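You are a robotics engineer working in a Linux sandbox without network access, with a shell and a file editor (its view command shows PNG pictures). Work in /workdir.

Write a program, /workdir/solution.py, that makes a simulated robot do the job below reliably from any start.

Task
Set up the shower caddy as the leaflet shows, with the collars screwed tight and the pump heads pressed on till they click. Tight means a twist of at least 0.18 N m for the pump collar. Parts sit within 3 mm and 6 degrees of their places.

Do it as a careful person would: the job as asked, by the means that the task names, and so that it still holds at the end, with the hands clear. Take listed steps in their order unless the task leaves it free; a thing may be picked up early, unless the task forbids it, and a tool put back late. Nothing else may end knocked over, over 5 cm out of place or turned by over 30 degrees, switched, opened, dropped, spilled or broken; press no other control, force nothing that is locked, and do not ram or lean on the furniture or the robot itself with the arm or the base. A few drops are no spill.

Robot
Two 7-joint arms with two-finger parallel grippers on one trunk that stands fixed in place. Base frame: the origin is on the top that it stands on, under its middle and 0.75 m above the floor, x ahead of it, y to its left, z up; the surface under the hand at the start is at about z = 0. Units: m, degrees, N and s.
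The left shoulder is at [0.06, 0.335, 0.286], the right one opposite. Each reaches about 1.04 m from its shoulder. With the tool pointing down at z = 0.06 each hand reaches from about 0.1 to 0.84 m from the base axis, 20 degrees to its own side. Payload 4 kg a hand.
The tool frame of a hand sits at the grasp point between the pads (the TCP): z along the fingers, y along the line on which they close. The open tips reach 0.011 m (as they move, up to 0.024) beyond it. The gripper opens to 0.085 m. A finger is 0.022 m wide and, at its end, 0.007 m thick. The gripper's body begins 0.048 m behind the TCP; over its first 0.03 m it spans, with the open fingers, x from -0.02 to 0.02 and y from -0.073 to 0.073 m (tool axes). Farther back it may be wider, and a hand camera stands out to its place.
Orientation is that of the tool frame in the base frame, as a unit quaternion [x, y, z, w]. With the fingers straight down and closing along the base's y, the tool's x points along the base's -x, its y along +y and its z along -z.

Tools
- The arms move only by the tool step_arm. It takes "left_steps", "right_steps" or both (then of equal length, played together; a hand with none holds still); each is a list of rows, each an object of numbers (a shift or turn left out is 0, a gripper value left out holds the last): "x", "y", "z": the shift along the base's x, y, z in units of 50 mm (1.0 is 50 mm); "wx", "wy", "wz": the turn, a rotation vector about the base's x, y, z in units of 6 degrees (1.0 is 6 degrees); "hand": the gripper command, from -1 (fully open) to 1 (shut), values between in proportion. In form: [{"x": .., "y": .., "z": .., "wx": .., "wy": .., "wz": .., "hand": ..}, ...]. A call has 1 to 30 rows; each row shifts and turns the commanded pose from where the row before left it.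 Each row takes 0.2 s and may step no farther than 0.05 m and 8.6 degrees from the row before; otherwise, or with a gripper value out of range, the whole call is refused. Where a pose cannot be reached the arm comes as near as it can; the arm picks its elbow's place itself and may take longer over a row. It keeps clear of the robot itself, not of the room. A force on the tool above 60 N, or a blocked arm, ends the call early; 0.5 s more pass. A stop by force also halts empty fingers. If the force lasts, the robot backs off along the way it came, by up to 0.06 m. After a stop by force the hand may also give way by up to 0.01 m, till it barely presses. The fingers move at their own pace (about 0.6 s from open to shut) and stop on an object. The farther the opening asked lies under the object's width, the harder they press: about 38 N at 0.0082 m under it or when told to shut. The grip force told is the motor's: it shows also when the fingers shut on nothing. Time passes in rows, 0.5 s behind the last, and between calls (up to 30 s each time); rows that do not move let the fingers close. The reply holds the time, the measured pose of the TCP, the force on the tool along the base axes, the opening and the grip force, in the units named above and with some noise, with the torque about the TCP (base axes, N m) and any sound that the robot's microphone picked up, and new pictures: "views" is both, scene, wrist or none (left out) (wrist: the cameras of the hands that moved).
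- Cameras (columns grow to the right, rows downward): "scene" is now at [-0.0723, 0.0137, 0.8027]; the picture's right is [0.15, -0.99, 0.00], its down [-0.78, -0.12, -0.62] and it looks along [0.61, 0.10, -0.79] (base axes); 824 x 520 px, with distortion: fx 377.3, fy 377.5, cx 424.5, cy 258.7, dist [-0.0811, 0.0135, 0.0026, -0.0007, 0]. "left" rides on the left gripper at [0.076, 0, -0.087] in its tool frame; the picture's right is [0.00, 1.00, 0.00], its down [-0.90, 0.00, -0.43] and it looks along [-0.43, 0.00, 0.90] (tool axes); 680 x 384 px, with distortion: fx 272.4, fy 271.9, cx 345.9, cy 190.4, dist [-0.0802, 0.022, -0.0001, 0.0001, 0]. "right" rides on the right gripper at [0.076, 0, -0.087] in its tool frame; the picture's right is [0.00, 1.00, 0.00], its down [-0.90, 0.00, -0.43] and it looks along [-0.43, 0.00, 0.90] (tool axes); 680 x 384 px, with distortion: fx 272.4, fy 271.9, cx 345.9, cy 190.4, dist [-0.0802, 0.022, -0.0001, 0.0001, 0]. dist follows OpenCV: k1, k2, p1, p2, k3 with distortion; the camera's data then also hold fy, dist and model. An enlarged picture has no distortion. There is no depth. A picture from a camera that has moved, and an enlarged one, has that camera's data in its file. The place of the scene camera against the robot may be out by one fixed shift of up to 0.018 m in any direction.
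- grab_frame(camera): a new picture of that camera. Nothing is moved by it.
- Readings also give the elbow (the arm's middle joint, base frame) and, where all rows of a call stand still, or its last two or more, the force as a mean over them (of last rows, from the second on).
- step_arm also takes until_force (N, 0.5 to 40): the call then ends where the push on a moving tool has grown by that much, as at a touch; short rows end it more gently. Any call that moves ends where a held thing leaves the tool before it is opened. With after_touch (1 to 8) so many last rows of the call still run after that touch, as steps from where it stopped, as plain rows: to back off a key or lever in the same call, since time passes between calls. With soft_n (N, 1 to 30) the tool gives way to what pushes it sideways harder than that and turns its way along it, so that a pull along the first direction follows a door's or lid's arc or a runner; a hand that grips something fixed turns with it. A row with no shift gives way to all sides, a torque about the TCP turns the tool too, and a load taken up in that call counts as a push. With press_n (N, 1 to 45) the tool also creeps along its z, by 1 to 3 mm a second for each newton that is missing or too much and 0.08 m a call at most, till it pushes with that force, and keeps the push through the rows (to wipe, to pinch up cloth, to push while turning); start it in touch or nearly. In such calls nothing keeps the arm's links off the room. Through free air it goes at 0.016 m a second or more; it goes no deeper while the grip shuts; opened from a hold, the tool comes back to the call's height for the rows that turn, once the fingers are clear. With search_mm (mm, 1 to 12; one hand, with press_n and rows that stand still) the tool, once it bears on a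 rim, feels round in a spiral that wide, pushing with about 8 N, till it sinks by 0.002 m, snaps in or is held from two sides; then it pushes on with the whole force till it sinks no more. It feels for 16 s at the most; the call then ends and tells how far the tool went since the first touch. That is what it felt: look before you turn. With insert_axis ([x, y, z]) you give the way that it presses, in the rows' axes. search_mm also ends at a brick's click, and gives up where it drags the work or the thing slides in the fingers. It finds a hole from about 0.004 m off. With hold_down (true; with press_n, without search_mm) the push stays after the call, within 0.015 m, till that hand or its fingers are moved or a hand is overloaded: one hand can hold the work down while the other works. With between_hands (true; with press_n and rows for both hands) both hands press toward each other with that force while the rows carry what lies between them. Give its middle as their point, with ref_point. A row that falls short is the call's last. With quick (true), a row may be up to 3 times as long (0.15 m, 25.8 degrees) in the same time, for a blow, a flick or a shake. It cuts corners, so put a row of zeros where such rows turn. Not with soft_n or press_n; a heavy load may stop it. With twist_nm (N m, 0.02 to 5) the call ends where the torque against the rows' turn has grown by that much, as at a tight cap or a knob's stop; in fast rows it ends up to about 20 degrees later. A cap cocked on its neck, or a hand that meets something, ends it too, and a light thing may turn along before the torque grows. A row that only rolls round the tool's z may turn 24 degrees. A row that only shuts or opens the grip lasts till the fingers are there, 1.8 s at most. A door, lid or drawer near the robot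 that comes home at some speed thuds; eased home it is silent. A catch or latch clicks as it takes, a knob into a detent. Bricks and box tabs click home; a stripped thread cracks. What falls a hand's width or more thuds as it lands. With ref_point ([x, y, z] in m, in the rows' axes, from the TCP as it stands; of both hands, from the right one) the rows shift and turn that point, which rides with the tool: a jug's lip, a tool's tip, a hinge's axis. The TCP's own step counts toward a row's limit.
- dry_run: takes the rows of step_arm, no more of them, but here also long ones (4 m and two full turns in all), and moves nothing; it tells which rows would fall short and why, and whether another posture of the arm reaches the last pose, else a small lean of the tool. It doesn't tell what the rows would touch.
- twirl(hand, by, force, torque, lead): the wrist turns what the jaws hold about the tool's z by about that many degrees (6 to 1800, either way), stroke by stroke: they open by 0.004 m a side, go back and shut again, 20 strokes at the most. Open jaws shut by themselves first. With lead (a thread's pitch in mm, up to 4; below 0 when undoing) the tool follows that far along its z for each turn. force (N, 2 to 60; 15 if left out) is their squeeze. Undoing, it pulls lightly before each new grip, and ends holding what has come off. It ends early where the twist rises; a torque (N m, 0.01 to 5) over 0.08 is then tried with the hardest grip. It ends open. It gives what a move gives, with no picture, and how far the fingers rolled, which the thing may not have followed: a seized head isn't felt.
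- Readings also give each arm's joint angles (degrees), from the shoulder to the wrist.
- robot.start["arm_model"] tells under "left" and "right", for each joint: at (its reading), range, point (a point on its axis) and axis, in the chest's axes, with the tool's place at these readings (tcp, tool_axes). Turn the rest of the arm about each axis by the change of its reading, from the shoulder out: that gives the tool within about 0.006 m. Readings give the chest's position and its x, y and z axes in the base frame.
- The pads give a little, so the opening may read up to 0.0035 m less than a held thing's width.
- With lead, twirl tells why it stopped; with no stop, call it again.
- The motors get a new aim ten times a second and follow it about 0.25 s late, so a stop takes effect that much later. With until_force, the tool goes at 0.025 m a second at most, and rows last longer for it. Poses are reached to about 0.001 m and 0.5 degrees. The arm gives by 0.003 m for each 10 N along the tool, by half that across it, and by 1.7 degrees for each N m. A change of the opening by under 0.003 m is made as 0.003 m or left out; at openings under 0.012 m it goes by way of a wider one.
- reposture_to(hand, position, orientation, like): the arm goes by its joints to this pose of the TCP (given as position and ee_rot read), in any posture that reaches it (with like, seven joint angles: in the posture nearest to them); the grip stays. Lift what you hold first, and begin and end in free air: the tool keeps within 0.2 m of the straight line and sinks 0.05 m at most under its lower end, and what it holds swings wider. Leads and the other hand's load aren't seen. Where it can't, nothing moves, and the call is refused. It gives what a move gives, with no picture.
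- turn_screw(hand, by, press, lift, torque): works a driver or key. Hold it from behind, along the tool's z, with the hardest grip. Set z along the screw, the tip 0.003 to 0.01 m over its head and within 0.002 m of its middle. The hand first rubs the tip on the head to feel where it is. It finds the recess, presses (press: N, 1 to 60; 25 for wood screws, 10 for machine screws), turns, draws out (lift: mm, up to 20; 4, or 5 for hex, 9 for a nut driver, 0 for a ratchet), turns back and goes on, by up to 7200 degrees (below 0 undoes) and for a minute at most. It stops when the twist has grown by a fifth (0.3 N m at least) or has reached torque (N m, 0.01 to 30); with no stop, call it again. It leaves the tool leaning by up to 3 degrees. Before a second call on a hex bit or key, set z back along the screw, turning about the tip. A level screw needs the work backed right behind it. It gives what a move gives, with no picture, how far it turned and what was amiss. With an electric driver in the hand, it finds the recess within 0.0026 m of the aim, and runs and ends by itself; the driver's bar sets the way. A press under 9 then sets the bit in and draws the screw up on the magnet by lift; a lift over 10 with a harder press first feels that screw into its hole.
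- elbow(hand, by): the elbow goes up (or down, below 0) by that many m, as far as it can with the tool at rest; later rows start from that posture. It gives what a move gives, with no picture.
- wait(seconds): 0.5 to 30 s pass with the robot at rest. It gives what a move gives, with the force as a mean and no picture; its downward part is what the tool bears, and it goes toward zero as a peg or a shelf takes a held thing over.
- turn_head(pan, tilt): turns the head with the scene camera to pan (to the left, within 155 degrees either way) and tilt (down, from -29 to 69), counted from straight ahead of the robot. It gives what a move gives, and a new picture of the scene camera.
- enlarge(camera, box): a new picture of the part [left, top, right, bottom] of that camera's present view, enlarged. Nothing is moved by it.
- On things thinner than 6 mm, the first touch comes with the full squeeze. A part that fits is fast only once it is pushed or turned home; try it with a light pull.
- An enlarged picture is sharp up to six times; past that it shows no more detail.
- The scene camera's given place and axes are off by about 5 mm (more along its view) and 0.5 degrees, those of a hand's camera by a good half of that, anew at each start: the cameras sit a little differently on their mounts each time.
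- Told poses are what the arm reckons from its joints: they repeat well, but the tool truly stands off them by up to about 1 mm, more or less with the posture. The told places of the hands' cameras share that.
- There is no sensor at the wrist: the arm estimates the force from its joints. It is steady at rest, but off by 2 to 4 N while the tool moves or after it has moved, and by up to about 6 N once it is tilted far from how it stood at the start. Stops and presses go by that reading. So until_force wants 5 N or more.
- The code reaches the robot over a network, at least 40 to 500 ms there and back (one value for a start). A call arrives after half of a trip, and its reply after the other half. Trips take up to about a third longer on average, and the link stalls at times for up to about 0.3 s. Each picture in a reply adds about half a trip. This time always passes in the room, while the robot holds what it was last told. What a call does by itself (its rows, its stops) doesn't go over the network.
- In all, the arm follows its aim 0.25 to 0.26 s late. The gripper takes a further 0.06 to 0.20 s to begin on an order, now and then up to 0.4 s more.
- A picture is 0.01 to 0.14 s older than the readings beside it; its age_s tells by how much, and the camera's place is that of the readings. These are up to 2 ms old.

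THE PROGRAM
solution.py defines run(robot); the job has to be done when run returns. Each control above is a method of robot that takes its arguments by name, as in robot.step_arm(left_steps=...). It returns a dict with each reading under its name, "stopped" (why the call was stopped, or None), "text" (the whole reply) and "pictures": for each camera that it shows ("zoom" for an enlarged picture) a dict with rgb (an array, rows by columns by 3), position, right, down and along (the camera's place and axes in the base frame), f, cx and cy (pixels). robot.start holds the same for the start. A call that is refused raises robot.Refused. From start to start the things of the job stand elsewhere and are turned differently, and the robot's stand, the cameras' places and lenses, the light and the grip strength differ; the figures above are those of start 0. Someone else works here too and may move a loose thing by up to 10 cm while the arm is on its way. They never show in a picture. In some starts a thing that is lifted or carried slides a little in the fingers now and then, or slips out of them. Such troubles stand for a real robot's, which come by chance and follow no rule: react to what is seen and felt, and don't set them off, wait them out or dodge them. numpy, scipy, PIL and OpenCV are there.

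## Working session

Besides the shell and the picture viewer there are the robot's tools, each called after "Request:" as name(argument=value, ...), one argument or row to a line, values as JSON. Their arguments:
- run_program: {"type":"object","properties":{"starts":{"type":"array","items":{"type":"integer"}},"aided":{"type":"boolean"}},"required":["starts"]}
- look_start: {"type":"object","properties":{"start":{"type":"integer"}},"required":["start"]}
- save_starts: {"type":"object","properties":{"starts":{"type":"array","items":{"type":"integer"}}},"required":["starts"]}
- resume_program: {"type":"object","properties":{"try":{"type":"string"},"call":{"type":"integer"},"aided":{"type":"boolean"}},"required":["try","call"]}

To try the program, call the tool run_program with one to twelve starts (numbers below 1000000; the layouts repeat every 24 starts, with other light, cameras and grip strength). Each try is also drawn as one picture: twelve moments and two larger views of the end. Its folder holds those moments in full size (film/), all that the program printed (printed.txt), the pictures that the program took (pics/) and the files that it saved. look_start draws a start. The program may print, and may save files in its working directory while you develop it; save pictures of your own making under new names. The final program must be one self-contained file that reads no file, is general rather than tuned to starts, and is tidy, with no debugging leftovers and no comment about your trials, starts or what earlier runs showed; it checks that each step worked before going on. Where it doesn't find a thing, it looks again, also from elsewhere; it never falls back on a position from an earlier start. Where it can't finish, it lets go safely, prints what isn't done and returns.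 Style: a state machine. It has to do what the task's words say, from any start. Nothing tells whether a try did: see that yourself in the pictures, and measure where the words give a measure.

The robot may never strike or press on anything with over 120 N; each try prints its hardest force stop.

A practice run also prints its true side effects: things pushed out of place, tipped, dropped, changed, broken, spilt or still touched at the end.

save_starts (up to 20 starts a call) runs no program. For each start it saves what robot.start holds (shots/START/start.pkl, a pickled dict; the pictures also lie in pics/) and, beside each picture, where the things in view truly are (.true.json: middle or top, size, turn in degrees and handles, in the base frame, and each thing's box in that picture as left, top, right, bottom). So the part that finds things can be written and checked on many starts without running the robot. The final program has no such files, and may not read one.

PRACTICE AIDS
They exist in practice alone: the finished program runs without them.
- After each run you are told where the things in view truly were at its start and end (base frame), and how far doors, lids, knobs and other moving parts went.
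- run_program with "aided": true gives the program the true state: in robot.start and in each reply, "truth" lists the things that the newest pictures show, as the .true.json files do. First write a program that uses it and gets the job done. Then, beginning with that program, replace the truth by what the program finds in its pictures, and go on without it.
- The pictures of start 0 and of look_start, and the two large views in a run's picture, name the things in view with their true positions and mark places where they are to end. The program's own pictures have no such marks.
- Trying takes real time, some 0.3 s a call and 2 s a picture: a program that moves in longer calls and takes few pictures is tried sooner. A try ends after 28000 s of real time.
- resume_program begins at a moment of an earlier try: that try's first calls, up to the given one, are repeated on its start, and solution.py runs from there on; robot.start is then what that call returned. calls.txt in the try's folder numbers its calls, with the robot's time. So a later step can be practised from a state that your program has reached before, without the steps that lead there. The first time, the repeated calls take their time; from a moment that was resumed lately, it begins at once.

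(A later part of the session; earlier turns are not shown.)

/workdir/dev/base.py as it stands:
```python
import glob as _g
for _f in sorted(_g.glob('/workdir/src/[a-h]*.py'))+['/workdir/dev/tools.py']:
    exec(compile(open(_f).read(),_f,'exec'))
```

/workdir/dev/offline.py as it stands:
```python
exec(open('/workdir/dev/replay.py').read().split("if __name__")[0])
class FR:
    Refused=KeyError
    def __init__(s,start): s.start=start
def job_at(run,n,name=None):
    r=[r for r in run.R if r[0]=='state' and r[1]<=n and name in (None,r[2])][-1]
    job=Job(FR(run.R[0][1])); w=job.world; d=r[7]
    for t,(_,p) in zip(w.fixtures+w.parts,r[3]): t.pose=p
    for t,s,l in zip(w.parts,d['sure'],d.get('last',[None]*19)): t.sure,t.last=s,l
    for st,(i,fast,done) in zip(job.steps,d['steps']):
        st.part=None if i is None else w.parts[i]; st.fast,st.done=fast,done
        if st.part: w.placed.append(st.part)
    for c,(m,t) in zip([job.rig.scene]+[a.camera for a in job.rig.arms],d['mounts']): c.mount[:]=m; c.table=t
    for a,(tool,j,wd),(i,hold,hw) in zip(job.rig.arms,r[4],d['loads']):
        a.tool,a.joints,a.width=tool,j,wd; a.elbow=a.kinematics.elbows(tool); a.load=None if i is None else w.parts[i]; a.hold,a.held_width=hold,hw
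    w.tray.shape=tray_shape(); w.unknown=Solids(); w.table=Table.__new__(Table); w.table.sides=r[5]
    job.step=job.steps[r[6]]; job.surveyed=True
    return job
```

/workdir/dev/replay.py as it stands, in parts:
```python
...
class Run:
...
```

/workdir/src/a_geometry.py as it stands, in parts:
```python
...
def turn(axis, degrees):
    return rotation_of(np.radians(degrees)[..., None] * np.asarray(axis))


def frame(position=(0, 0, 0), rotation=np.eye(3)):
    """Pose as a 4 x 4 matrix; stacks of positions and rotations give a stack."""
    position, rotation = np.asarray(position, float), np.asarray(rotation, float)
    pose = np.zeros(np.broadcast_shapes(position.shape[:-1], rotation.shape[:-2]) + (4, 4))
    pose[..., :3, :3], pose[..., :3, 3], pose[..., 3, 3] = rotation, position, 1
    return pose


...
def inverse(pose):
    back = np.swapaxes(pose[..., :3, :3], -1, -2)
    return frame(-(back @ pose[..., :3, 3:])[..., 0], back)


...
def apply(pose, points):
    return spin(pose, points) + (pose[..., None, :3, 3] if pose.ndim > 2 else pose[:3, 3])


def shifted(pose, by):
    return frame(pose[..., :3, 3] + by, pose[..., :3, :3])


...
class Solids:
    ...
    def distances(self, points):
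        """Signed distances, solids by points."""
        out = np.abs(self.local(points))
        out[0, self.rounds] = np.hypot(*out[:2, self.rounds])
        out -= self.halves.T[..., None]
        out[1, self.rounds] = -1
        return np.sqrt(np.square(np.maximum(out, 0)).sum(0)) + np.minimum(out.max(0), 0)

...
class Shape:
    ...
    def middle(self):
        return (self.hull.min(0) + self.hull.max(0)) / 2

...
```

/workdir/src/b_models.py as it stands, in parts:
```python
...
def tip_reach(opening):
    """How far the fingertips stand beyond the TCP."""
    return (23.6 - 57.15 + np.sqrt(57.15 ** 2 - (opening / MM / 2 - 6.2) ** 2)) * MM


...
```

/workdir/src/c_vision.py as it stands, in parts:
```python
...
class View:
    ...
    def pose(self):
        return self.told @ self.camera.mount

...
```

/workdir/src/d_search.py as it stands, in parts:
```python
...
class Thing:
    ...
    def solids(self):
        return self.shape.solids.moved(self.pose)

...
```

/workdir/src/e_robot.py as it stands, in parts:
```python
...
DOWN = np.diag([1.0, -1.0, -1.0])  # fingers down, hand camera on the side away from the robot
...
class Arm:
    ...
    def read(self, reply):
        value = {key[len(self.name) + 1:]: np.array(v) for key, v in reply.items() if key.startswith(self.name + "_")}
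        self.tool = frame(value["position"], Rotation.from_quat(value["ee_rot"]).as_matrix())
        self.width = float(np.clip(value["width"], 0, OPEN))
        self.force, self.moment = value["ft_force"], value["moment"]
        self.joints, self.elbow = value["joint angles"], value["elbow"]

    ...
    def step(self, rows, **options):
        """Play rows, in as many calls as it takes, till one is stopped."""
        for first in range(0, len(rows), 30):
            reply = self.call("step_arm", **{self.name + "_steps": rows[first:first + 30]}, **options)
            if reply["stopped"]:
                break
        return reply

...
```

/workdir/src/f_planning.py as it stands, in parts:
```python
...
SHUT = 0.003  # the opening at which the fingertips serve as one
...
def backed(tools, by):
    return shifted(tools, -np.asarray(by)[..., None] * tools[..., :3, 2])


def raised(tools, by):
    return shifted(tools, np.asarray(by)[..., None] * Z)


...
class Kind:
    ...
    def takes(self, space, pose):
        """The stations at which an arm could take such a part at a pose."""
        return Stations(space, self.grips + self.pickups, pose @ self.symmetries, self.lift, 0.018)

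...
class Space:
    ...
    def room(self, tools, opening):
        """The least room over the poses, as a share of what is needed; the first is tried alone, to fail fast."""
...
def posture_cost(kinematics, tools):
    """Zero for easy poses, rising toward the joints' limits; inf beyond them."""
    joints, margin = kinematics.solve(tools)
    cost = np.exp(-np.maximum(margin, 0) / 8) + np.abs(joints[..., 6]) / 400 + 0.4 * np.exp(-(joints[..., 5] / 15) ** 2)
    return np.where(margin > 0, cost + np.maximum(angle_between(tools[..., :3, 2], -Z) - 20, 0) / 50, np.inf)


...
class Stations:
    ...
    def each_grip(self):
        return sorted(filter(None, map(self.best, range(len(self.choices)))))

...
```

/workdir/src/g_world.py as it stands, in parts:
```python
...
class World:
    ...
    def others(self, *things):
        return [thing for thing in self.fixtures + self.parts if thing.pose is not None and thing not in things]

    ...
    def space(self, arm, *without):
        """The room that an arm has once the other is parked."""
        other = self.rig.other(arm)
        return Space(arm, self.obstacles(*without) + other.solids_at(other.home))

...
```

```bash
cd /workdir; cat src/f_planning.py
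```

```text
# ------------------------------------------------------------------ planning

LEANS = (0, 7, 13, 17, 21, 25, 33, 42, 51, 60, 70, 80, 90, 100, 110, 120, 130, 140, 152, 166, 180)
TIGHTEST = 0.6  # the least share of the room that each part of the hand should have
SHUT = 0.003  # the opening at which the fingertips serve as one


def yawed(count):
    return frame(rotation=turn(Z, np.arange(count) * 360 / count))


def backed(tools, by):
    return shifted(tools, -np.asarray(by)[..., None] * tools[..., :3, 2])


def raised(tools, by):
    return shifted(tools, np.asarray(by)[..., None] * Z)


def ringed(pose, radius):
    """A pose and some more in a level ring round it."""
    return [pose, *shifted(pose, radius * yawed(8)[:, :3, 0])]


@dataclass
class Grip:
    """One way to hold a part."""
    tool: np.ndarray  # in the part's frame
    width: float
    cost: float
    depth: float = 0.0  # how far the fingers reach past the part's nearest point

    def measured(self, shape):
        cloud, tip = apply(inverse(self.tool), shape.cloud), tip_reach(self.width)
        return replace(self, depth=tip - cloud[np.abs(cloud[:, 0]) < 0.016, 2].min(initial=tip))


def grips(point, width, yaws, reach, spots, cost=0.0, axes=np.eye(3)):
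    """Grips about a point (mm), leaning up to reach degrees; spots: (across, from the tip, cost) on the pad."""
    leans = sorted({wrapped(sign * lean) for lean in LEANS for sign in (-1, 1) if lean <= reach})
    return [Grip(frame(np.array(point) * MM, axes @ turn(Z, yaw) @ DOWN @ turn(Y, lean))
                 @ at(across, 0, inset - tip_reach(width * MM) / MM), width * MM, cost + extra + min(abs(lean), 90) / 60)
            for yaw, lean, (across, inset, extra) in itertools.product(yaws, leans, spots)]


@dataclass
class Kind:
    """How one kind of part is handled."""
    name: str
    shape: Shape
    symmetries: np.ndarray
    grips: list  # those with which it may be put in its place
    pickups: list  # further ones, to take it as it lies and hand it over
    lift: float = 0.035  # straight up, to get it out of any holder
    wobble: float = 0.7  # degrees by which it may rock between the pads
    play: float = 4 * MM  # how far to the side it may seem to be in its seat; wide where the seat confines it

    def __post_init__(self):
        self.grips, self.pickups = self.fitting(self.grips), self.fitting(self.pickups)

    def fitting(self, candidates):
        """The grips in which only the pads touch the part."""
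        body, kept = self.shape.hollow or self.shape.solids, []
        for grip in candidates:
            points, needs = hand_points(round(grip.width + MM, 3))
            near = points[:, 2] > -0.11
            if (body.distances(apply(grip.tool, points[near])).min(0) > 0.6 * needs[near] - 0.7 * MM).all():
                kept.append(grip.measured(self.shape))
        return kept

    def takes(self, space, pose):
        """The stations at which an arm could take such a part at a pose."""
        return Stations(space, self.grips + self.pickups, pose @ self.symmetries, self.lift, 0.018)

    def sits(self, pose, seat):
        """Whether a part at this pose is in that seat, with room left for the error of the measurement."""
        axes = [2] if len(self.symmetries) > 4 else [0, 2]
        angles = angle_between((seat @ self.symmetries)[:, :3, axes].swapaxes(1, 2), pose[:3, axes].T)
        shift = apply(pose, self.shape.middle) - apply(seat, self.shape.middle)
        return norm(shift[:2]) < self.play and abs(shift[2]) < 2.6 * MM and angles.max(1).min() < 4.5


def corners(inset, cost, across=5.5):
    return [(-across, inset, cost), (across, inset, cost)]


def make_kinds():
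    """The kinds of parts by name; bottles and plates have one for each colour."""
    low = [(0, 7, 0), (0, 4.5, 0.4), (0, 2.5, 0.9)] + corners(4, 0.7)
    thin = [(0, 4, 0), (0, 2.5, 0.6)] + corners(3, 0.5) + corners(1, 1.2)
    deep = [(0, 14, 0), (0, 4, 0.8), (0, -8, 2)]
    on_end = turn(X, 90)  # makes the fingers close along the part's z

    def either_way_up(shape):
        return np.concatenate([yawed(2), yawed(2) @ shape.upset])

    def along(make, places):
        return [grip for place in places for grip in make(place)]

    kinds = [
        Kind("tube", tube_shape(), yawed(24),
             grips((0, 0, 12), 14, [0], 140, [(0, 8, 0), (0, 5, 0.3)] + corners(5, 0.6)),
             grips((0, 0, -19), 16.3, [0], 140, [(0, 5, 0)] + corners(3, 0.4))
             + along(lambda z: grips((0, 0, z), 5, [0], 140, [(0, 2, 0)] + corners(2, 0.4), 1), (-56, -80)), lift=0.115),
        Kind("collar", collar_shape(), yawed(24),
             grips((0, 0, 9.5), 33.6, [0], 180, low + corners(1, 1.5)),
             grips((0, 0, 9.2), 18.5, [0, 180], 0, [(0, 10, 0), (0, 0, 0.3), (0, -6, 0.6)], 1.5, on_end), lift=0.045),
        Kind("head", head_shape(), yawed(1),
             grips((0, 0, 17), 23.5, [0, 180], 100, [(0, 12, 0), (0, 7, 0.4), (0, 4, 1)])
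             + grips((0, 0, 17), 23.5, [-25, 25, 155, 205], 42, [(0, 12, 0)] + corners(6, 1.5, 6.5), 0.5),
             grips((0, 0, 5), 19, [0, 180], 180, [(0, 4, 0)] + corners(3, 0.3))
             + grips((0, 0, 9.7), 19.4, [0, 180], 180, [(0, 6, 0), (0, 1, 0.4)] + corners(-2.5, 1), 0.5, on_end)
             + along(lambda roll: grips((19, 0, 15.8), 6, [0, 180], 51, corners(3, 0) + corners(1.5, 0.4), 1,
                                        turn(X, roll)), range(0, 360, 15)), wobble=6),
        Kind("dish", dish_shape(), yawed(2),
             along(lambda y: grips((0, y, 17), 58, [90], 60, low, abs(y) / 25), (-25, -12, 0, 12, 25))
             + grips((0, 40.5, 16), 4, [0, 180], 51, low, 2.5),
             along(lambda y: grips((0, y, 6), 58, [90], 180, low[:2], 0.5), (-28, 0, 28))
             + grips((27, 0, 16), 4, [90, -90], 51, low[:2], 2)),
        Kind("grid", grid_shape(), yawed(2),
             along(lambda y: grips((0, y, 12.5), 57.7, [90], 60, thin, abs(y) / 25), (-25, -12, 0, 12, 25)),
             along(lambda y: grips((0, y, 10.5), 57.7, [90], 180, thin, 0.5), (-30, 0, 30))),
        Kind("soap", soap_shape(), either_way_up(soap_shape()),
             grips((0, 0, 11), 44, [90], 100, low) + grips((0, 0, 11), 70, [0], 100, low, 0.8),
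             along(lambda y: grips((0, y, 11), 44, [90], 180, low[:1]), (-22, 22))
             + along(lambda y: grips((0, y, 11), 22, [0], 180, low[:1], 0.5, on_end), (-20, 0, 20)), play=2.6 * MM),
        Kind("brush", brush_shape(), either_way_up(brush_shape()),
             grips((0, 0, 74), 32, [0], 140, [(0, 10, 0), (0, 5, 0.4), (0, 0, 1)])
             + grips((0, 0, 45), 32, [0], 140, [(0, 4, 1)]),
             grips((0, 0, 62), 21, [90], 180, [(0, 4, 0)], 2), wobble=4),
        Kind("leaflet", leaflet_shape(), yawed(1), [],
             along(lambda end: grips((-100, 210 * end, 1.25), 2.5, [0, 180], 51, [(0, 30, 0), (0, 22, 1)], 0,
                                     turn(X, -90 * end)), (-1, 1))),
    ]
    for colour in ORDER:
        kinds.append(Kind(
            colour + " bottle", bottle_shape(colour), yawed(4),
            along(lambda z: grips((0, 0, z), 50, [0], 140, deep, abs(z - 76) / 45), (84, 76, 62, 45, 20))
            + grips((0, 0, 105), 25.2, [0, 22, 45, 68], 100, [(0, 7, 0)] + corners(6, 0), 2), []))
        kinds.append(Kind(
            colour + " plate", plate_shape(colour), yawed(2),
            along(lambda z: grips((0, 0, z), 50, [90], 140, [(0, 7, 0), (0, 3.5, 0.6), (0, 1, 2)] + corners(6, 0.4)
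                                  + corners(4, 1, 7.5), abs(z - 25) / 7), (18, 25, 31)),
            grips((0, 0, 30), 3.7, [0], 60, [(0, 3, 0)], 0.5) + grips((0, 0, 8), 50, [90], 180, [(0, 4, 0), (0, 1, 1)])
            + along(lambda z: grips((0, 0, z), 50, [90], 152, corners(1.5, 2, 8)), (8, 26))
            + grips((0, 0, 17), 34, [0, 180], 25, [(0, 1, 1)] + corners(0, 1.2), 0, on_end)))
    return {kind.name: kind for kind in kinds}


class Space:
    """Clearance checks of one arm against fixed solids and the table."""

    def __init__(self, arm, solids):
        self.arm, self.kinematics, self.solids = arm, arm.kinematics, solids

    def __add__(self, solids):
        return Space(self.arm, self.solids + solids)

    def gaps(self, tools, points):
        """Distances from anything of points that ride with the tool, poses by points."""
        flat = apply(tools, points).reshape(-1, 3)
        gaps = flat[:, 2].copy()
        extents = np.einsum("nij,nj->ni", np.abs(self.solids.poses[:, :3, :3]), self.solids.halves) + 0.03
        lows, highs = self.solids.poses[:, :3, 3] - extents, self.solids.poses[:, :3, 3] + extents
        near = ((lows < flat.max(0)) & (highs > flat.min(0))).all(1)
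        for group in (near & (highs[:, 2] < 0.09), near & (highs[:, 2] >= 0.09)):
            if group.any():
                close = ((flat > lows[group].min(0)) & (flat < highs[group].max(0))).all(1)
                gaps[close] = np.minimum(gaps[close], self.solids.only(group).distances(flat[close]).min(0))
        return gaps.reshape(len(tools), -1)

    def arm_gaps(self, tools, elbows=None):
        points = self.kinematics.link_points(tools, self.kinematics.elbows(tools) if elbows is None else elbows)
        flat = points.reshape(-1, 3)
        gaps = np.minimum(self.solids.distances(flat).min(0, initial=1), flat[:, 2])
        return gaps.reshape(len(tools), -1).min(1) - 0.055

    def room(self, tools, opening):
        """The least room over the poses, as a share of what is needed; the first is tried alone, to fail fast."""
        points, needs = hand_points(round(opening, 3))
        room = (self.gaps(tools[:1], points) / needs).min()
        if room > TIGHTEST:
            room = min(room, (self.gaps(tools, points) / needs).min(), self.arm_gaps(tools[[0, -1]]).min() / 0.015)
        return room


def posture_cost(kinematics, tools):
    """Zero for easy poses, rising toward the joints' limits; inf beyond them."""
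    joints, margin = kinematics.solve(tools)
    cost = np.exp(-np.maximum(margin, 0) / 8) + np.abs(joints[..., 6]) / 400 + 0.4 * np.exp(-(joints[..., 5] / 15) ** 2)
    return np.where(margin > 0, cost + np.maximum(angle_between(tools[..., :3, 2], -Z) - 20, 0) / 50, np.inf)


def crowding(room):
    return 2.5 * np.exp(1.8 * (TIGHTEST - room)) if room > TIGHTEST else np.inf


@dataclass(order=True)
class Station:
    """Where an arm takes or leaves a part."""
    cost: float
    arm: Arm = field(compare=False)
    grip: Grip = field(compare=False)
    tool: np.ndarray = field(compare=False)
    opening: float = field(compare=False)  # to come or go with
    back: float = field(compare=False)  # the straight way along the fingers without the part
    rise: float = field(compare=False)  # the straight way up or down with it

    @property
    def clear(self):
        return backed(self.tool, self.back)

    @property
    def above(self):
        return raised(self.tool, self.rise)


@dataclass(order=True)
class Plan:
    """One arm's move of a part; after a hand-over, then is the other arm's. With no leave it is only picked up."""
    cost: float
    part: Thing = field(compare=False)
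    grasp: np.ndarray = field(compare=False)  # the tool in the part's frame
    take: Station = field(compare=False)
    leave: Station = field(compare=False, default=None)
    then: "Plan" = field(compare=False, default=None)

    @property
    def arm(self):
        return self.take.arm

    @property
    def goal(self):
        return self.leave.tool @ inverse(self.grasp)


class Stations:
    """All the tool poses for some grips on a part at some poses, checked for room when they are asked for."""

    def __init__(self, space, choices, poses, rise, margin):
        self.space, self.choices, self.rise = space, choices, rise
        self.tools = poses @ np.array([grip.tool for grip in choices])[:, None]
        self.backs = np.array([grip.depth + margin for grip in choices])
        self.bounds = sum(posture_cost(space.kinematics, tools) for tools in
                          (self.tools, backed(self.tools, self.backs[:, None]), raised(self.tools, rise))) / 3
        self.bounds += np.array([[grip.cost / 2] for grip in choices])
        self.best = functools.lru_cache(maxsize=None)(self.cheapest)

    def checked(self, index, variant):
        """The station for one grip and pose with the best opening, or None if there is no room."""
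        space, grip, tool, back = self.space, self.choices[index], self.tools[index, variant], self.backs[index]
        shut = space.room(raised(tool, np.linspace(0, self.rise, 4)), grip.width)
        best, least = None, np.inf
        for extra, cost in ((0.016, 0), (0.009, 0.4), (0.005, 1.3)) if shut > TIGHTEST else ():
            opening = round(min(grip.width + extra, OPEN), 3)
            room = min(shut, space.room(backed(tool, back * np.linspace(0, 1, 5) ** 1.5), opening))
            if cost + crowding(room) < least:
                best, least = opening, cost + crowding(room)
            if room > 0.9 * min(shut, 2):
                break
        if best is None:
            return None
        eye = (backed(tool, back / 2) @ space.arm.mount)[:3, 3]
        hidden = space.solids.hide(eye, dome(apply(tool, tip_reach(grip.width) * Z) + 0.005 * Z, 0.018)).mean()
        return Station(self.bounds[index, variant] + least + 1.5 * hidden, space.arm, grip, tool, best, back, self.rise)

    def cheapest(self, index):
        best = None
        for variant in np.argsort(self.bounds[index]):
            if self.bounds[index, variant] >= (best.cost - 0.25 if best else np.inf):
                break
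            best = min(filter(None, (best, self.checked(index, variant))), default=None)
        return best

    def each_grip(self):
        return sorted(filter(None, map(self.best, range(len(self.choices)))))

    def each_pose(self):
        return sorted(filter(None, (self.checked(*where) for where in np.argwhere(np.isfinite(self.bounds)))))


def transfers(part, takes, leaves, whim=0.0, extra=0.0):
    """Plans for one arm to move a part between two sets of stations, cheapest first; whim varies the order."""
    count = len(leaves.choices)
    extras = extra + whim * RANDOM.exponential(size=count)
    bounds = extras + takes.bounds[:count].min(1) + leaves.bounds.min(1)
    ready = []
    for index in np.argsort(bounds)[:np.isfinite(bounds).sum()]:
        while ready and ready[0].cost < bounds[index] + 0.4:
            yield heapq.heappop(ready)
        take = takes.best(index)
        leave = take and leaves.best(index)
        if leave:
            cost = extras[index] + take.cost + leave.cost
            heapq.heappush(ready, Plan(cost, part, inverse(part.pose) @ take.tool, take, leave))
    yield from sorted(ready)


def in_air(arm, grip, tool):
    """A station with nothing under the part, as for a hand-over."""
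    return Station(0, arm, grip, tool, round(min(grip.width + 0.012, OPEN), 3), grip.depth + 0.025, 0)


def mutual_room(first, second):
    """The room that each of two hands on one part has, coming or going past the other, less 2 mm for errors."""
    rooms = []
    for one, other in ((first, second), (second, first)):
        solids = hand_shape(round(other.grip.width, 3)).solids.moved(other.tool)
        for opening, by in ((one.grip.width, 0), (one.opening, 0), (one.opening, 0.015), (one.opening, one.back)):
            points, needs = hand_points(round(opening, 3))
            rooms.append(((solids.distances(apply(backed(one.tool, by), points)).min(0) - 2 * MM) / needs).min())
            if rooms[-1] < TIGHTEST:
                return 0
    return min(rooms)


def hand_overs(part, kind, takes, leaves, spaces, whim=0.0):
    """Plans in which one arm takes the part and the other puts it in its place."""
    symmetries = kind.symmetries[::max(len(kind.symmetries) // 8, 1)]
    grasps = np.reshape([symmetries @ leave.grip.tool for leave in leaves], (-1, 4, 4))
    leaves = [leave for leave in leaves for _ in symmetries]
    probes = np.array([apply(grasp, hand_probes(leave.grip.width)) for grasp, leave in zip(grasps, leaves)])
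    pairs = []
    for take in takes if leaves else ():
        grasp = inverse(part.pose) @ take.tool
        solids = hand_shape(round(take.grip.width, 3)).solids.moved(grasp)
        gaps = solids.distances(probes.reshape(-1, 3)).min(0).reshape(len(probes), -1).min(1)
        pairs += [(take.cost + leaves[i].cost + 3 * np.exp(-gaps[i] / 0.008) + whim * RANDOM.exponential(),
                   take, in_air(take.arm, take.grip, grasp), in_air(leaves[i].arm, leaves[i].grip, grasps[i]), leaves[i])
                  for i in np.argsort(-gaps)[:min((gaps > 0.005).sum(), 12)] if leaves[i].arm is not take.arm]
    for cost, take, give, receive, leave in sorted(pairs, key=lambda pair: pair[0])[:600]:
        if mutual_room(give, receive) > TIGHTEST:
            place = meeting_place(give, receive, spaces)
            if place is not None:
                then = Plan(cost, part, receive.tool, replace(receive, tool=place @ receive.tool), leave)
                yield Plan(cost, part, give.tool, take, replace(give, tool=place @ give.tool), then)


def meeting_place(give, receive, spaces):
    """A pose of the part in the air at which both arms hold it with ease, or None."""
    places = frame(RANDOM.uniform((0.3, -0.2, 0.18), (0.65, 0.2, 0.34), (2000, 3)),
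                   Rotation.random(2000, RANDOM).as_matrix())
    cost = 2 * places[:, 2, 3] + sum(posture_cost(hand.arm.kinematics, places @ tool) / 2
                                     for hand in (give, receive) for tool in (hand.tool, hand.clear))
    for place in places[np.argsort(cost)[:min(np.isfinite(cost).sum(), 25)]]:
        if all(spaces[one.arm].room(place @ np.array([one.tool, one.clear]), one.opening) > 2
               and Space(one.arm, other.arm.solids_at(place @ other.tool)).arm_gaps((place @ one.tool)[None]) > 0.04
               for one, other in ((give, receive), (receive, give))):
            return place
    return None


def resting_places(part, table, around):
    """Poses in which a part could be put down on free table: upright if it stands so, else the lowest first."""
    shape = part.shape
    grid = np.array(list(itertools.product(spaced(0.2, 0.8, 0.04), spaced(-0.6, 0.6, 0.04), [0.01])))
    room = np.minimum(around.distances(grid).min(0), table.inset(grid) - 0.05) - shape.radius
    cost = norm(grid - part.middle) + norm(grid - (0.42, 0, 0)) - 5 * np.minimum(room, 0.07)
    places = grid[np.argsort(cost + 9 * (room < 0.02))[:12:3]]
    rests = frame(rotation=ON_ANY_FACE) @ frame(-shape.middle)
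    heights = -apply(rests, shape.hull)[..., 2].min(1)
    foot = shape.hull[shape.hull[:, 2] < shape.hull[:, 2].min() + MM]
    stands = np.ptp(foot[:, :2], axis=0).min() > 0.6 * heights[0]
    for i, place in itertools.product(np.argsort(heights - stands * (np.arange(len(rests)) == 0)), places):
        yield frame(np.r_[place[:2], heights[i]]) @ yawed(12) @ rests[i]


def dense(start, end, extra_turns=0):
    """Close poses along a straight move."""
    length, angle = sweep(start, end, extra_turns, np.ones(1))[1]
    return sweep(start, end, extra_turns, np.linspace(0, 1, int(length / 0.014 + angle / 6) + 2))[0]


@dataclass
class Route:
    legs: list  # for each straight move, the poses of its rows
    joints: np.ndarray  # at its end


def plan_route(space, start, joints, goal, opening, load=np.zeros((0, 3)), tries=40):
    """A clear way between two poses, as low and direct as can be found; else None."""
    points, needs = hand_points(round(opening, 3), coarse=True)
    points, needs = np.vstack([points, load]), np.r_[needs, np.full(len(load), 2 * MM)]
    ends = np.array([start, goal])
    spare = np.minimum(np.minimum((space.gaps(ends, points) - needs).min(1), space.arm_gaps(ends)), 0.015)

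    def leg(first, joints, last):
        change = difference(first, last)
        if norm(change) < 1e-4:
            return Route([], joints)
        plumb = norm(np.delete(change, 2)) < 1e-4
        for extra_turns in (0, -np.sign(joints[6]) * space.kinematics.side):
            tools = dense(first, last, extra_turns)
            away = np.array([norm(apply(tools, points[::40]) - apply(end, points[::40])).mean(1) for end in ends])
            wanted = np.minimum((spare[:, None] - 2 * MM + 0.15 * away).min(0), 0 if plumb and not extra_turns else 0.015)
            if len(tools) > 80 or any(((space.gaps(tools[i:i + 8], points) - needs).min(1) < wanted[i:i + 8]).any()
                                      for i in range(0, len(tools), 8)):
                return None
            tracked = space.kinematics.track(joints, tools)
            if tracked:
                clear = (space.arm_gaps(tools, tracked[1]) > wanted).all()
                return Route([paced(first, last, extra_turns)], tracked[0]) if clear else None
        return None

    def up_to(pose, height):
        return raised(pose, max(height - pose[2, 3], 0))

    def wander(pose):
        """A random pose higher up, perhaps farther back, to the side, leaning less or turned."""
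        back, aside, upright, turned = RANDOM.random(4) < (0.4, 0.5, 0.5, 0.3)
        shift = aside * RANDOM.normal(size=3) * (0.07, 0.07, 0) - back * RANDOM.uniform(0, 0.1) * pose[:3, 2]
        swing = np.radians(angle_between(pose[:3, 2], -Z)) * unit(np.cross(pose[:3, 2], -Z))
        pose = nudged(pose, np.r_[shift, upright * RANDOM.uniform(0.2, 1.2) * swing]) @ at(yaw=turned * RANDOM.normal() * 70)
        return up_to(pose, min(pose[2, 3] + RANDOM.uniform(0, 0.22), 0.45))

    def joins(first, last):
        joints, margins = space.kinematics.solve(np.array([first, last]))
        return margins[1] > 0 and leg(first, joints[0], last)

    def detours():
        yield []
        for height in np.arange(min(start[2, 3], goal[2, 3]) + 0.02, 0.46, 0.03):
            yield [up_to(start, height), up_to(goal, height)]
        trees = [[start]], [[goal]]  # the clear chains of poses that lead away from each end
        for side in [0, 1] * tries:
            chain, far = (tree[RANDOM.integers(len(tree))] for tree in (trees[side], trees[1 - side]))
            via = wander(chain[-1])
            if len(chain) < 4 and joins(chain[-1], via):
                trees[side].append(chain + [via])
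                if joins(far[-1], via):
                    yield (chain[1:] + [via] + far[:0:-1])[::1 - 2 * side]

    for vias in detours():
        stops, route = [start, *vias, goal], Route([], joints)
        for first, last in zip(stops, stops[1:]):
            more = leg(first, route.joints, last)
            if more is None:
                break
            route = Route(route.legs + more.legs, more.joints)
        else:
            return route
    return None


def rehearse(plan, spaces, giver=Solids()):
    """Whether the arms get through the whole plan from where they are."""
    arm, take, leave, shape = plan.arm, plan.take, plan.leave, plan.part.shape
    space, joints = spaces[arm], arm.joints
    if not arm.load:
        crowded = space + giver + shape.solids.moved(take.tool @ inverse(plan.grasp))
        way = plan_route(crowded, arm.tool, joints, take.clear, take.opening)
        lifted = way and arm.kinematics.track(
            way.joints, np.concatenate([dense(take.clear, take.tool), dense(take.tool, take.above)]))
        if not lifted or not leave:
            return bool(lifted)
        joints = lifted[0]
    way = plan_route(space, take.above, joints, leave.above, take.grip.width, apply(inverse(plan.grasp), shape.cloud))
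    done = way and arm.kinematics.track(
        way.joints, np.concatenate([dense(leave.above, leave.tool), dense(leave.tool, leave.clear)]))
    return bool(done) and (not plan.then or rehearse(plan.then, spaces, arm.solids_at(leave.tool)))


def drags(part, kind, spaces, table):
    """Ways to slide a part that can't be taken to where it can, under the fingertips: arm, first and last pose."""
    cloud, middle = apply(part.pose, part.shape.cloud), part.middle
    close = cloud[norm((cloud - middle)[:, :2]) < 0.016]
    tip = np.r_[middle[:2], close[:, 2].max()]
    angles = np.array(list(itertools.product(range(0, 360, 20), (-50, -35, -20, 0, 20, 35, 50))), float)
    tools = backed(frame(tip, turn(Z, angles[:, 0]) @ DOWN @ turn(Y, angles[:, 1])), tip_reach(SHUT))
    tools = raised(tools, 0.011 * np.abs(np.sin(np.radians(angles[:, 1]))))
    shifts = np.concatenate([length * yawed(16)[:, :3, 0] for length in (0.025, 0.045, 0.08)])
    order = norm((middle + shifts)[:, :2] - (0.45, 0)) + 0.8 * norm(shifts) + RANDOM.uniform(0, 0.01, len(shifts))
    cloud[:, 2] = np.maximum(cloud[:, 2], cloud[:, 2].min() + 5 * MM)
    tools = tools[[any(space.room(tool[None], SHUT) > 1 for space in spaces.values()) for tool in tools]]
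    if not len(tools):
        return
    for shift, (arm, space) in itertools.product(shifts[np.argsort(order)], spaces.items()):
        gaps = space.gaps(frame(np.linspace(0, 1, 6)[:, None] * shift), cloud)
        if gaps.min() < min(gaps[0].min() - MM, 3 * MM) or table.inset(middle + shift) < part.shape.radius:
            continue
        takes = kind.takes(space, shifted(part.pose, shift))
        if not any(takes.best(index) for index in np.argsort(takes.bounds.min(1))[:60]):
            continue
        cost = sum(posture_cost(space.kinematics, raised(ends, by))
                   for ends in (tools, shifted(tools, shift)) for by in (0, 0.025))
        for tool in tools[np.argsort(cost)[:min(np.isfinite(cost).sum(), 12)]]:
            if (space.room(np.array([tool, shifted(tool, shift / 2), shifted(tool, shift)]), SHUT) > 1
                    and plan_route(space + part.solids, arm.tool, arm.joints, raised(tool, 0.025), SHUT, tries=10)):
                yield arm, tool, shifted(tool, shift)


def viewpoints(arm, space, hiders, middle, probes, distance, slants, taken=(), variety=0.0):
    """Tool poses for a look at some points, best first, with their costs. taken: camera poses of earlier looks."""
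    angles = np.array(list(itertools.product(range(0, 360, 20), slants, range(0, 360, 60))), float)
    rotations = turn(Z, angles[:, 0]) @ turn(Y, 180 - angles[:, 1]) @ turn(Z, angles[:, 2])
    cameras = frame(middle - distance * rotations[..., 2], rotations @ turn(X, -8))
    tools = cameras @ inverse(arm.mount)
    cost = posture_cost(arm.kinematics, tools) + norm(tools[:, :3, 3] - arm.tool[:3, 3])
    cost += np.abs(arm.kinematics.solve(tools)[0][:, 6] - arm.joints[6]) / 200
    cost += 30 * np.maximum(0.2 - np.minimum(tools[:, 0, 3], arm.kinematics.wrist(tools)[:, 0]), 0)
    for pose in taken:
        cost += 4 * np.exp(-(angle_between(middle - cameras[:, :3, 3], middle - pose[:3, 3]) / 25) ** 2)
        cost += variety * np.exp(-(angle_between(cameras[:, :3, 0], pose[:3, 0]) / 70) ** 2)
    cost += np.repeat([8 * hiders.hide(eye, probes).mean() for eye in cameras[::6, :3, 3]], 6)
    points, needs = hand_points(arm.opening, coarse=True)
    for i in np.argsort(cost)[:np.isfinite(cost).sum()]:
        if min((space.gaps(tools[i, None], points) - needs).min(), space.arm_gaps(tools[i, None])[0]) > 0.012:
            yield cost[i], arm, tools[i]
```

```bash
cd /workdir; grep -n "==\|SETBACK\|STATE\|SOUGHT\|leaflet" runs/034_start81/log.txt | cut -c1-150 | head -40; cat scratch/p8.py; cat dev/resume.py
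```

```text
1:[0 0s] STATE survey
18:[27 55s]   fixfind leaflet [318.2, 156.4, 208.1] y-153.3 t102.8 p0.74 5s
30:[43 101s]   fixture leaflet [318.2, 156.4, 208.1] y-153.3 t102.8 
52:[53 135s]   fixture leaflet [318.2, 156.4, 208.1] y-153.3 t102.8 
57:[53 135s] STATE take_stock
79:[64 150s]   SOUGHT brush True 9s
125:[168 341s]   SOUGHT collar False 189s
126:[168 341s] STATE uncover
138:[186 383s]   sight leaflet #[181, 183, 186] d[0.4, -0.0, -0.7] r[0.1, -0.0, 0.1] p0.62 (0.65:1.1/0.61:1.6/0.58:1.3) c0.66
139:[186 383s] STATE take_stock
169:[212 425s]   SOUGHT collar True 40s
170:[212 425s] == teal bottle right cost 0.6 lean 0 w 50 open 0.066/0.066 from [607.6, -423.8, 12.0] y-47.2 t0.0 cpu 0s real 456s
184:[233 477s] == purple bottle right cost 0.2 lean 0 w 50 open 0.066/0.066 from [406.3, -392.3, 12.0] y-91.9 t0.0 cpu 0s real 537s
195:[252 507s] == orange bottle right cost 0.2 lean 0 w 50 open 0.066/0.066 from [394.6, -573.1, 12.0] y28.7 t0.0 cpu 0s real 577s
206:[271 540s] == tube right cost 0.1 lean 0 w 14 open 0.03/0.03 from [421.5, 113.5, 115.9] y0.0 t0.0 cpu 0s real 621s
218:[289 570s] == tube right cost 0.1 lean 0 w 14 open 0.03/0.03 from [421.5, 188.5, 115.9] y0.0 t0.0 cpu 0s real 659s
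230:[308 604s] == tube right cost 0.3 lean 7 w 14 open 0.03/0.03 from [421.4, 263.5, 115.9] y0.0 t0.0 cpu 0s real 699s
242:[327 636s] == collar left cost 0.8 lean 0 w 34 open 0.05/0.05 from [616.9, 290.3, 9.9] y-29.8 t0.0 cpu 7s real 745s
253:[345 672s] STATE tighten
260:[355 785s] == collar left cost 1.3 lean 13 w 34 open 0.05/0.05 from [480.9, 281.1, 9.9] y50.5 t0.0 cpu 6s real 1029s
271:[374 822s] STATE tighten
278:[385 960s] SETBACK collar in plan : there is no way to it from where the arms stood
279:[385 960s] STATE recover
280:[385 960s] SETBACK collar in plan : there is no way to move it
281:[385 960s] STATE recover
285:[390 983s]   SOUGHT collar True 24s
286:[391 1005s] SETBACK collar in plan : there is no way to it from where the arms stood
287:[391 1005s] STATE recover
288:[391 1005s] STATE take_stock
304:[394 1005s] SETBACK collar in plan : there is no way to move it
305:[394 1005s] STATE recover
309:[401 1036s]   SOUGHT collar True 30s
310:[402 1064s] SETBACK collar in plan : there is no way to it from where the arms stood
311:[402 1064s] STATE recover
312:[402 1064s] SETBACK collar in plan : there is no way to move it
313:[402 1064s] STATE recover
314:[402 1064s] STATE take_stock
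332:[412 1099s]   SOUGHT collar True 15s
333:[413 1124s] SETBACK collar in plan : there is no way to it from where the arms stood
334:[413 1124s] STATE recover
exec(open('/workdir/dev/offline.py').read())
run=Run(sys.argv[1]); job=job_at(run,int(sys.argv[2]),'plan')
part=[p for p in job.loose_parts if p.name==job.step.kind.name][0]; kind=job.step.kind
for arm in job.rig.arms:
    sp=job.world.space(arm,part); T=kind.takes(sp,part.pose); e=T.each_grip()
    print(arm.name,'tool',arm.tool[:3,3].round(3),arm.joints,arm.width,'finite',np.isfinite(T.bounds).sum(),'ok',len(e),[(round(s.cost,1),int(angle_between(s.tool[:3,2],-Z)),round(s.grip.width*1000)) for s in e[:6]])
    print(' solve',arm.kinematics.solve(arm.tool))
    pts,needs=hand_points(round(arm.width,3),coarse=True)
    print(' spare',(sp.gaps(arm.tool[None],pts)-needs).min(),sp.arm_gaps(arm.tool[None]))
    print(' home',bool(plan_route(sp,arm.tool,arm.joints,arm.home,arm.opening)))
    for s in e[:5]:
        print('  ',s.opening,bool(plan_route(sp+part.solids,arm.tool,arm.joints,s.clear,s.opening)), bool(plan_route(sp+part.solids,arm.home,arm.kinematics.solve(arm.home)[0],s.clear,s.opening)))


import pickle as _pk
def _restore(s):
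    """state at the call given in scratch/resume.txt"""
    name, n = open('/workdir/scratch/resume.txt').read().split()[:2]
    R = _pk.load(open(f'/workdir/runs/{name}/rec.pkl', 'rb'))
    S = [r for r in R if r[0] == 'state' and r[1] <= int(n)][-1]; X_ = S[7]
    r = s.rig.robot.wait(seconds=0.5)
    for a in s.rig.arms: a.read(r)
    w = s.world; w.unknown = Solids(); w.tray.shape = tray_shape(); w.table = Table.__new__(Table); w.table.sides = S[5]
    for t, (_, p) in zip(w.fixtures + w.parts, S[3]): t.pose = p
    for t, u in zip(w.parts, X_['sure']): t.sure = u
    for c, (m, t) in zip([s.rig.scene] + [a.camera for a in s.rig.arms], X_['mounts']): c.mount[:] = m; c.table = t
    for step, (i, fast, done) in zip(s.steps, X_['steps']):
        step.fast, step.done = fast, done
        if i is not None: step.part = w.parts[i]; w.placed.append(step.part)
    for a, (i, hold, width) in zip(s.rig.arms, X_['loads']):
        if i is not None: a.load, a.hold, a.held_width = w.parts[i], hold, width
    s.step = s.steps[S[6]]; s.surveyed = True
    s.rig.overview()
    return _after(s)
def _after(s): return State.RECOVER
_init = Job.__init__
def _ji(s, robot):
    name = open('/workdir/scratch/resume.txt').read().split()[0]
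    robot.start = [r[1] for r in _pk.load(open(f'/workdir/runs/{name}/rec.pkl', 'rb')) if r[0] == 'start'][0]; _init(s, robot)
Job.__init__ = _ji
Job.survey = _restore
```

```bash
cd /workdir; export OMP_NUM_THREADS=1 OPENBLAS_NUM_THREADS=1; sed -n 160,169p runs/034_start81/log.txt | cut -c1-150; cat dev/replay.py | head -40; cat > scratch/p9.py <<'E'
exec(open('/workdir/dev/offline.py').read())
run=Run(sys.argv[1]); job=job_at(run,int(sys.argv[2]),'plan')
part=[p for p in job.loose_parts if p.name==job.step.kind.name][0]; kind=job.step.kind
w=job.world; L=w.leaflet
print('collar',part.pose[:3,3], 'in leaflet frame', apply(inverse(L.pose),part.middle)*1000, 'in rack frame', apply(inverse(w.rack.pose),part.middle)*1000)
print(L.pose.round(3))
for t in w.others(part):
    d=t.solids.distances(part.middle[None]).min(1)
    if d.min()<0.12: print(t.name,(d*1000).round())
E
python3 scratch/p9.py 034_start81 385
```

```text
[194 394s]   look [0.42, 0.12, 0.03] #194 eye [0.54, 0.17, 0.23] 4s
[198 402s]   look [0.42, 0.12, 0.03] #198 eye [0.3, 0.08, 0.23] 6s
[199 402s]   note collar [428.1, 131.2, 31.9] y139.9 t117.3 p0.40 c-0.82 s0.22
[202 407s]   look [0.37, 0.24, 0.03] #202 eye [0.28, 0.09, 0.37] 4s
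[203 407s]   note collar [330.8, 187.9, 0.0] y-134.1 t0.0 p0.65 c0.92 s1.85
[206 415s]   look [0.33, 0.19, 0.01] #206 eye [0.43, 0.27, 0.21] 6s
[210 425s]     elbow left {'by': 0.044448294287185}  F [0.5, -0.6, -2.8] w 0.0851
[211 425s]   look [0.33, 0.19, 0.01] #211 eye [0.32, 0.1, 0.23] 8s
[212 425s]   note collar [330.8, 188.1, 0.0] y-144.5 t0.0 p0.66 c0.89 s2.95
[212 425s]   SOUGHT collar True 40s
exec(open('/workdir/dev/base.py').read())
import time,os
KINDS=make_kinds()
SH={k:v.shape for k,v in KINDS.items()}; SH.update(caddy=caddy_shape(),rack=rack_shape(),tray=tray_shape(),leaflet=leaflet_shape(),tub=tub_shape())
class Run:
    def __init__(s,name):
        s.dir=glob.glob(f'/workdir/runs/{name}*')[0] if not os.path.isdir('/workdir/runs/'+name) else '/workdir/runs/'+name
        s.R=pickle.load(open(s.dir+'/rec.pkl','rb')); s.V={r[1]:r for r in s.R if r[0]=='view'}; s.cams={}
        s.files=sorted((p for p in glob.glob(s.dir+'/pics/*.png') if not os.path.basename(p).startswith('000')),key=lambda p:int(os.path.basename(p).split('_')[0]))
    def view(s,n):
        r=s.V[n]; f=s.files[sorted(s.V).index(n)]
        cam=s.cams.setdefault(r[8],Camera(r[6],r[7],r[10] if len(r)>10 else 0))
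        if r[7] is not None: cam.table=r[7]
        v=View({**r[2],'rgb':cv2.imread(f)[...,::-1]},cam,Solids(r[3],r[4],r[5])); v.n=n; v.truth=r[9]
        if cam.table is None: cam.table=[q[7] for q in s.V.values() if q[8]==r[8]][-1]
        return v
    def sights(s,n): return [r for r in s.R if r[0]=='sight' and r[1]==n]
    def state(s,n): return [r for r in s.R if r[0]=='state' and r[1]<=n][-1]
def things(L): return [Thing(n,SH[n],None,p,True) for n,p in L if p is not None]
def overlay(run,n):
    v=run.view(n); im=v.rgb[...,::-1].copy()
    for r in run.sights(n): draw(v,[(SH[r[2]],r[4])],solids_of(things(r[5])),im=im)
    return im
def show(ims,labels,cols=3,w=520):
    sheet([cv2.resize(i,None,fx=min(w/i.shape[1],w*0.72/i.shape[0]),fy=min(w/i.shape[1],w*0.72/i.shape[0]),interpolation=cv2.INTER_AREA) for i in ims],cols,'/workdir/scratch/o.png',1,labels)
if __name__=='__main__' and 'replay' in sys.argv[0]:
    ims=[];lab=[]
    for a in sys.argv[1:]:
        if '_' in a: run=Run(a)
        else: ims.append(overlay(run,int(a))); lab.append(a)
    show(ims,lab,3 if len(ims)>4 else 2,520 if len(ims)>4 else 680); print('ok')
collar [0.331 0.188 0.   ] in leaflet frame [-189.906   22.606  -24.802] in rack frame [-90.568  -0.291   9.31 ]
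[[-0.139 -0.408 -0.902  0.291]
 [-0.064  0.913 -0.403  0.145]
 [ 0.988  0.002 -0.153  0.193]
 [ 0.     0.     0.     1.   ]]
rack [ 51. 121. 124. 124. 220. 225. 208. 212. 220. 225. 264. 263. 264. 303.]
leaflet [177.  25.  27.]
brush [114. 118.]
```

```bash
cd /workdir; export OMP_NUM_THREADS=1 OPENBLAS_NUM_THREADS=1; python3 dev/replay.py 034_start81 181 183 186 202 206 211
```

```text
ok
```

View /workdir/scratch/o.png

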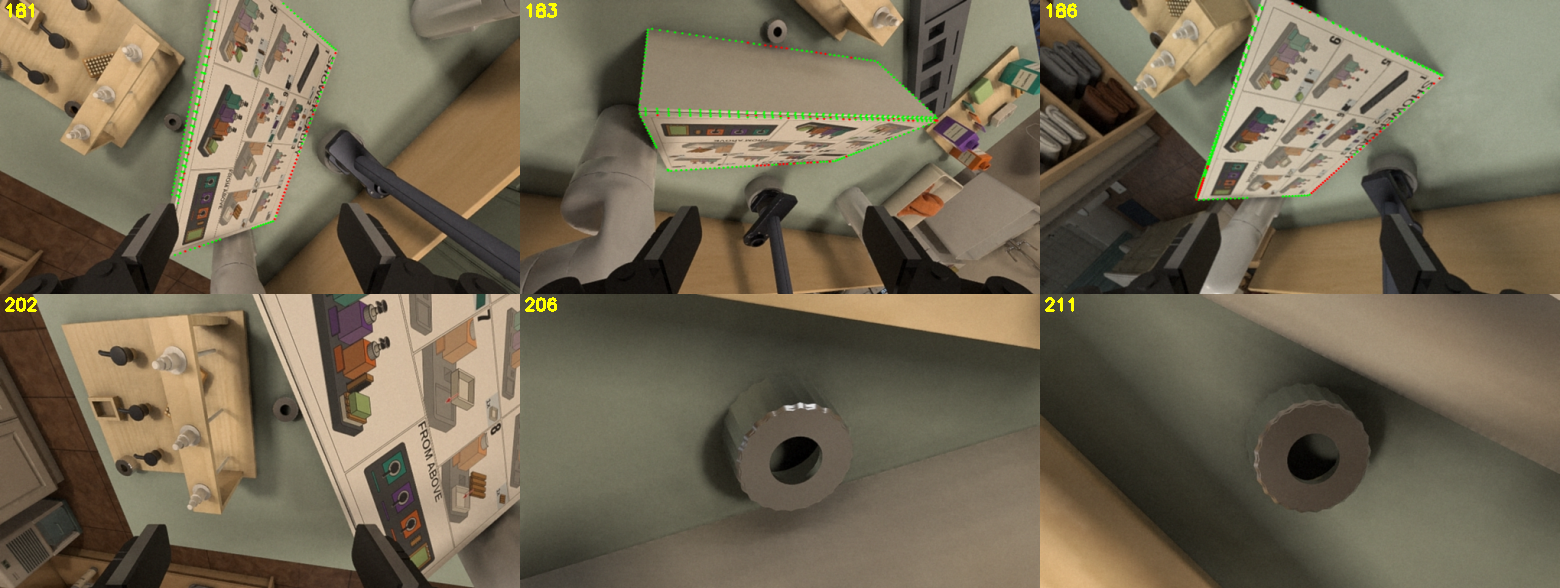

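```bash
cd /workdir; export OMP_NUM_THREADS=1 OPENBLAS_NUM_THREADS=1; cat > scratch/p9.py <<'E'
exec(open('/workdir/dev/offline.py').read())
run=Run(sys.argv[1]); job=job_at(run,int(sys.argv[2]),'plan')
part=[p for p in job.loose_parts if p.name==job.step.kind.name][0]; kind=job.step.kind
w=job.world
cloud, middle = apply(part.pose, part.shape.cloud), part.middle
tip=np.r_[middle[:2],0.0185]
angles = np.array(list(itertools.product(range(0, 360, 10), (-70,-60,-50, -35, -20, 0, 20, 35, 50,60,70))), float)
tools = backed(frame(tip, turn(Z, angles[:, 0]) @ DOWN @ turn(Y, angles[:, 1])), tip_reach(SHUT))
tools = raised(tools, 0.011 * np.abs(np.sin(np.radians(angles[:, 1]))))
for arm in job.rig.arms:
    sp=w.space(arm,part)
    r=np.array([sp.room(t[None],SHUT) for t in tools]); c=posture_cost(arm.kinematics,tools)
    print(arm.name,[(angles[i].tolist(),round(r[i],2),round(c[i],1),(-tools[i][:3,2]).round(1).tolist()) for i in np.argsort(-r)[:12]])
    for a in (70,80,90,100,110):
        print(a,[ (L,len(kind.takes(sp,shifted(part.pose,L*turn(Z,a)[:,0])).each_grip())) for L in (0.025,0.045,0.08,0.12)])
    for a in (0,25,50):
        print(a,[ (L,len(kind.takes(sp,shifted(part.pose,L*turn(Z,a)[:,0])).each_grip())) for L in (0.006,0.012,0.025,0.03)])
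E
time python3 scratch/p9.py 034_start81 385
```

```text
left [([270.0, 70.0], np.float64(2.27), np.float64(2.4), [0.0, 0.9, 0.3]), ([270.0, 60.0], np.float64(1.94), np.float64(inf), [0.0, 0.9, 0.5]), ([90.0, -50.0], np.float64(1.3), np.float64(1.1), [0.0, 0.8, 0.6]), ([270.0, 50.0], np.float64(1.3), np.float64(inf), [0.0, 0.8, 0.6]), ([260.0, 50.0], np.float64(0.86), np.float64(inf), [0.1, 0.8, 0.6]), ([80.0, -50.0], np.float64(0.86), np.float64(0.8), [0.1, 0.8, 0.6]), ([260.0, 60.0], np.float64(0.72), np.float64(inf), [0.2, 0.9, 0.5]), ([260.0, 70.0], np.float64(0.71), np.float64(inf), [0.2, 0.9, 0.3]), ([80.0, -35.0], np.float64(0.19), np.float64(0.7), [0.1, 0.6, 0.8]), ([260.0, 35.0], np.float64(0.19), np.float64(1.1), [0.1, 0.6, 0.8]), ([70.0, -20.0], np.float64(0.03), np.float64(0.4), [0.1, 0.3, 0.9]), ([250.0, 20.0], np.float64(-0.07), np.float64(0.6), [0.1, 0.3, 0.9])]
70 [(0.025, 0), (0.045, 2), (0.08, 9), (0.12, 33)]
80 [(0.025, 6), (0.045, 3), (0.08, 27), (0.12, 86)]
90 [(0.025, 0), (0.045, 20), (0.08, 87), (0.12, 86)]
100 [(0.025, 0), (0.045, 5), (0.08, 73), (0.12, 80)]
110 [(0.025, 0), (0.045, 3), (0.08, 46), (0.12, 50)]
0 [(0.006, 0), (0.012, 0), (0.025, 0), (0.03, 1)]
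25 [(0.006, 0), (0.012, 0), (0.025, 1), (0.03, 1)]
50 [(0.006, 0), (0.012, 0), (0.025, 0), (0.03, 1)]
right [([90.0, -50.0], np.float64(0.58), np.float64(inf), [0.0, 0.8, 0.6]), ([270.0, 50.0], np.float64(0.58), np.float64(inf), [0.0, 0.8, 0.6]), ([260.0, 50.0], np.float64(0.55), np.float64(inf), [0.1, 0.8, 0.6]), ([80.0, -50.0], np.float64(0.55), np.float64(inf), [0.1, 0.8, 0.6]), ([80.0, -35.0], np.float64(0.19), np.float64(inf), [0.1, 0.6, 0.8]), ([260.0, 35.0], np.float64(0.19), np.float64(inf), [0.1, 0.6, 0.8]), ([70.0, -20.0], np.float64(0.03), np.float64(0.1), [0.1, 0.3, 0.9]), ([250.0, 20.0], np.float64(-0.07), np.float64(inf), [0.1, 0.3, 0.9]), ([220.0, 0.0], np.float64(-0.1), np.float64(0.7), [-0.0, -0.0, 1.0]), ([240.0, 20.0], np.float64(-0.11), np.float64(inf), [0.2, 0.3, 0.9]), ([270.0, 35.0], np.float64(-0.12), np.float64(inf), [0.0, 0.6, 0.8]), ([90.0, -35.0], np.float64(-0.12), np.float64(inf), [0.0, 0.6, 0.8])]
70 [(0.025, 0), (0.045, 2), (0.08, 30), (0.12, 40)]
80 [(0.025, 0), (0.045, 2), (0.08, 43), (0.12, 48)]
90 [(0.025, 0), (0.045, 3), (0.08, 35), (0.12, 39)]
100 [(0.025, 0), (0.045, 4), (0.08, 22), (0.12, 43)]
110 [(0.025, 0), (0.045, 1), (0.08, 12), (0.12, 14)]
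0 [(0.006, 0), (0.012, 0), (0.025, 0), (0.03, 1)]
25 [(0.006, 0), (0.012, 0), (0.025, 1), (0.03, 1)]
50 [(0.006, 0), (0.012, 0), (0.025, 0), (0.03, 1)]
real	2m0.426s
user	1m57.034s
sys	0m3.368s
```

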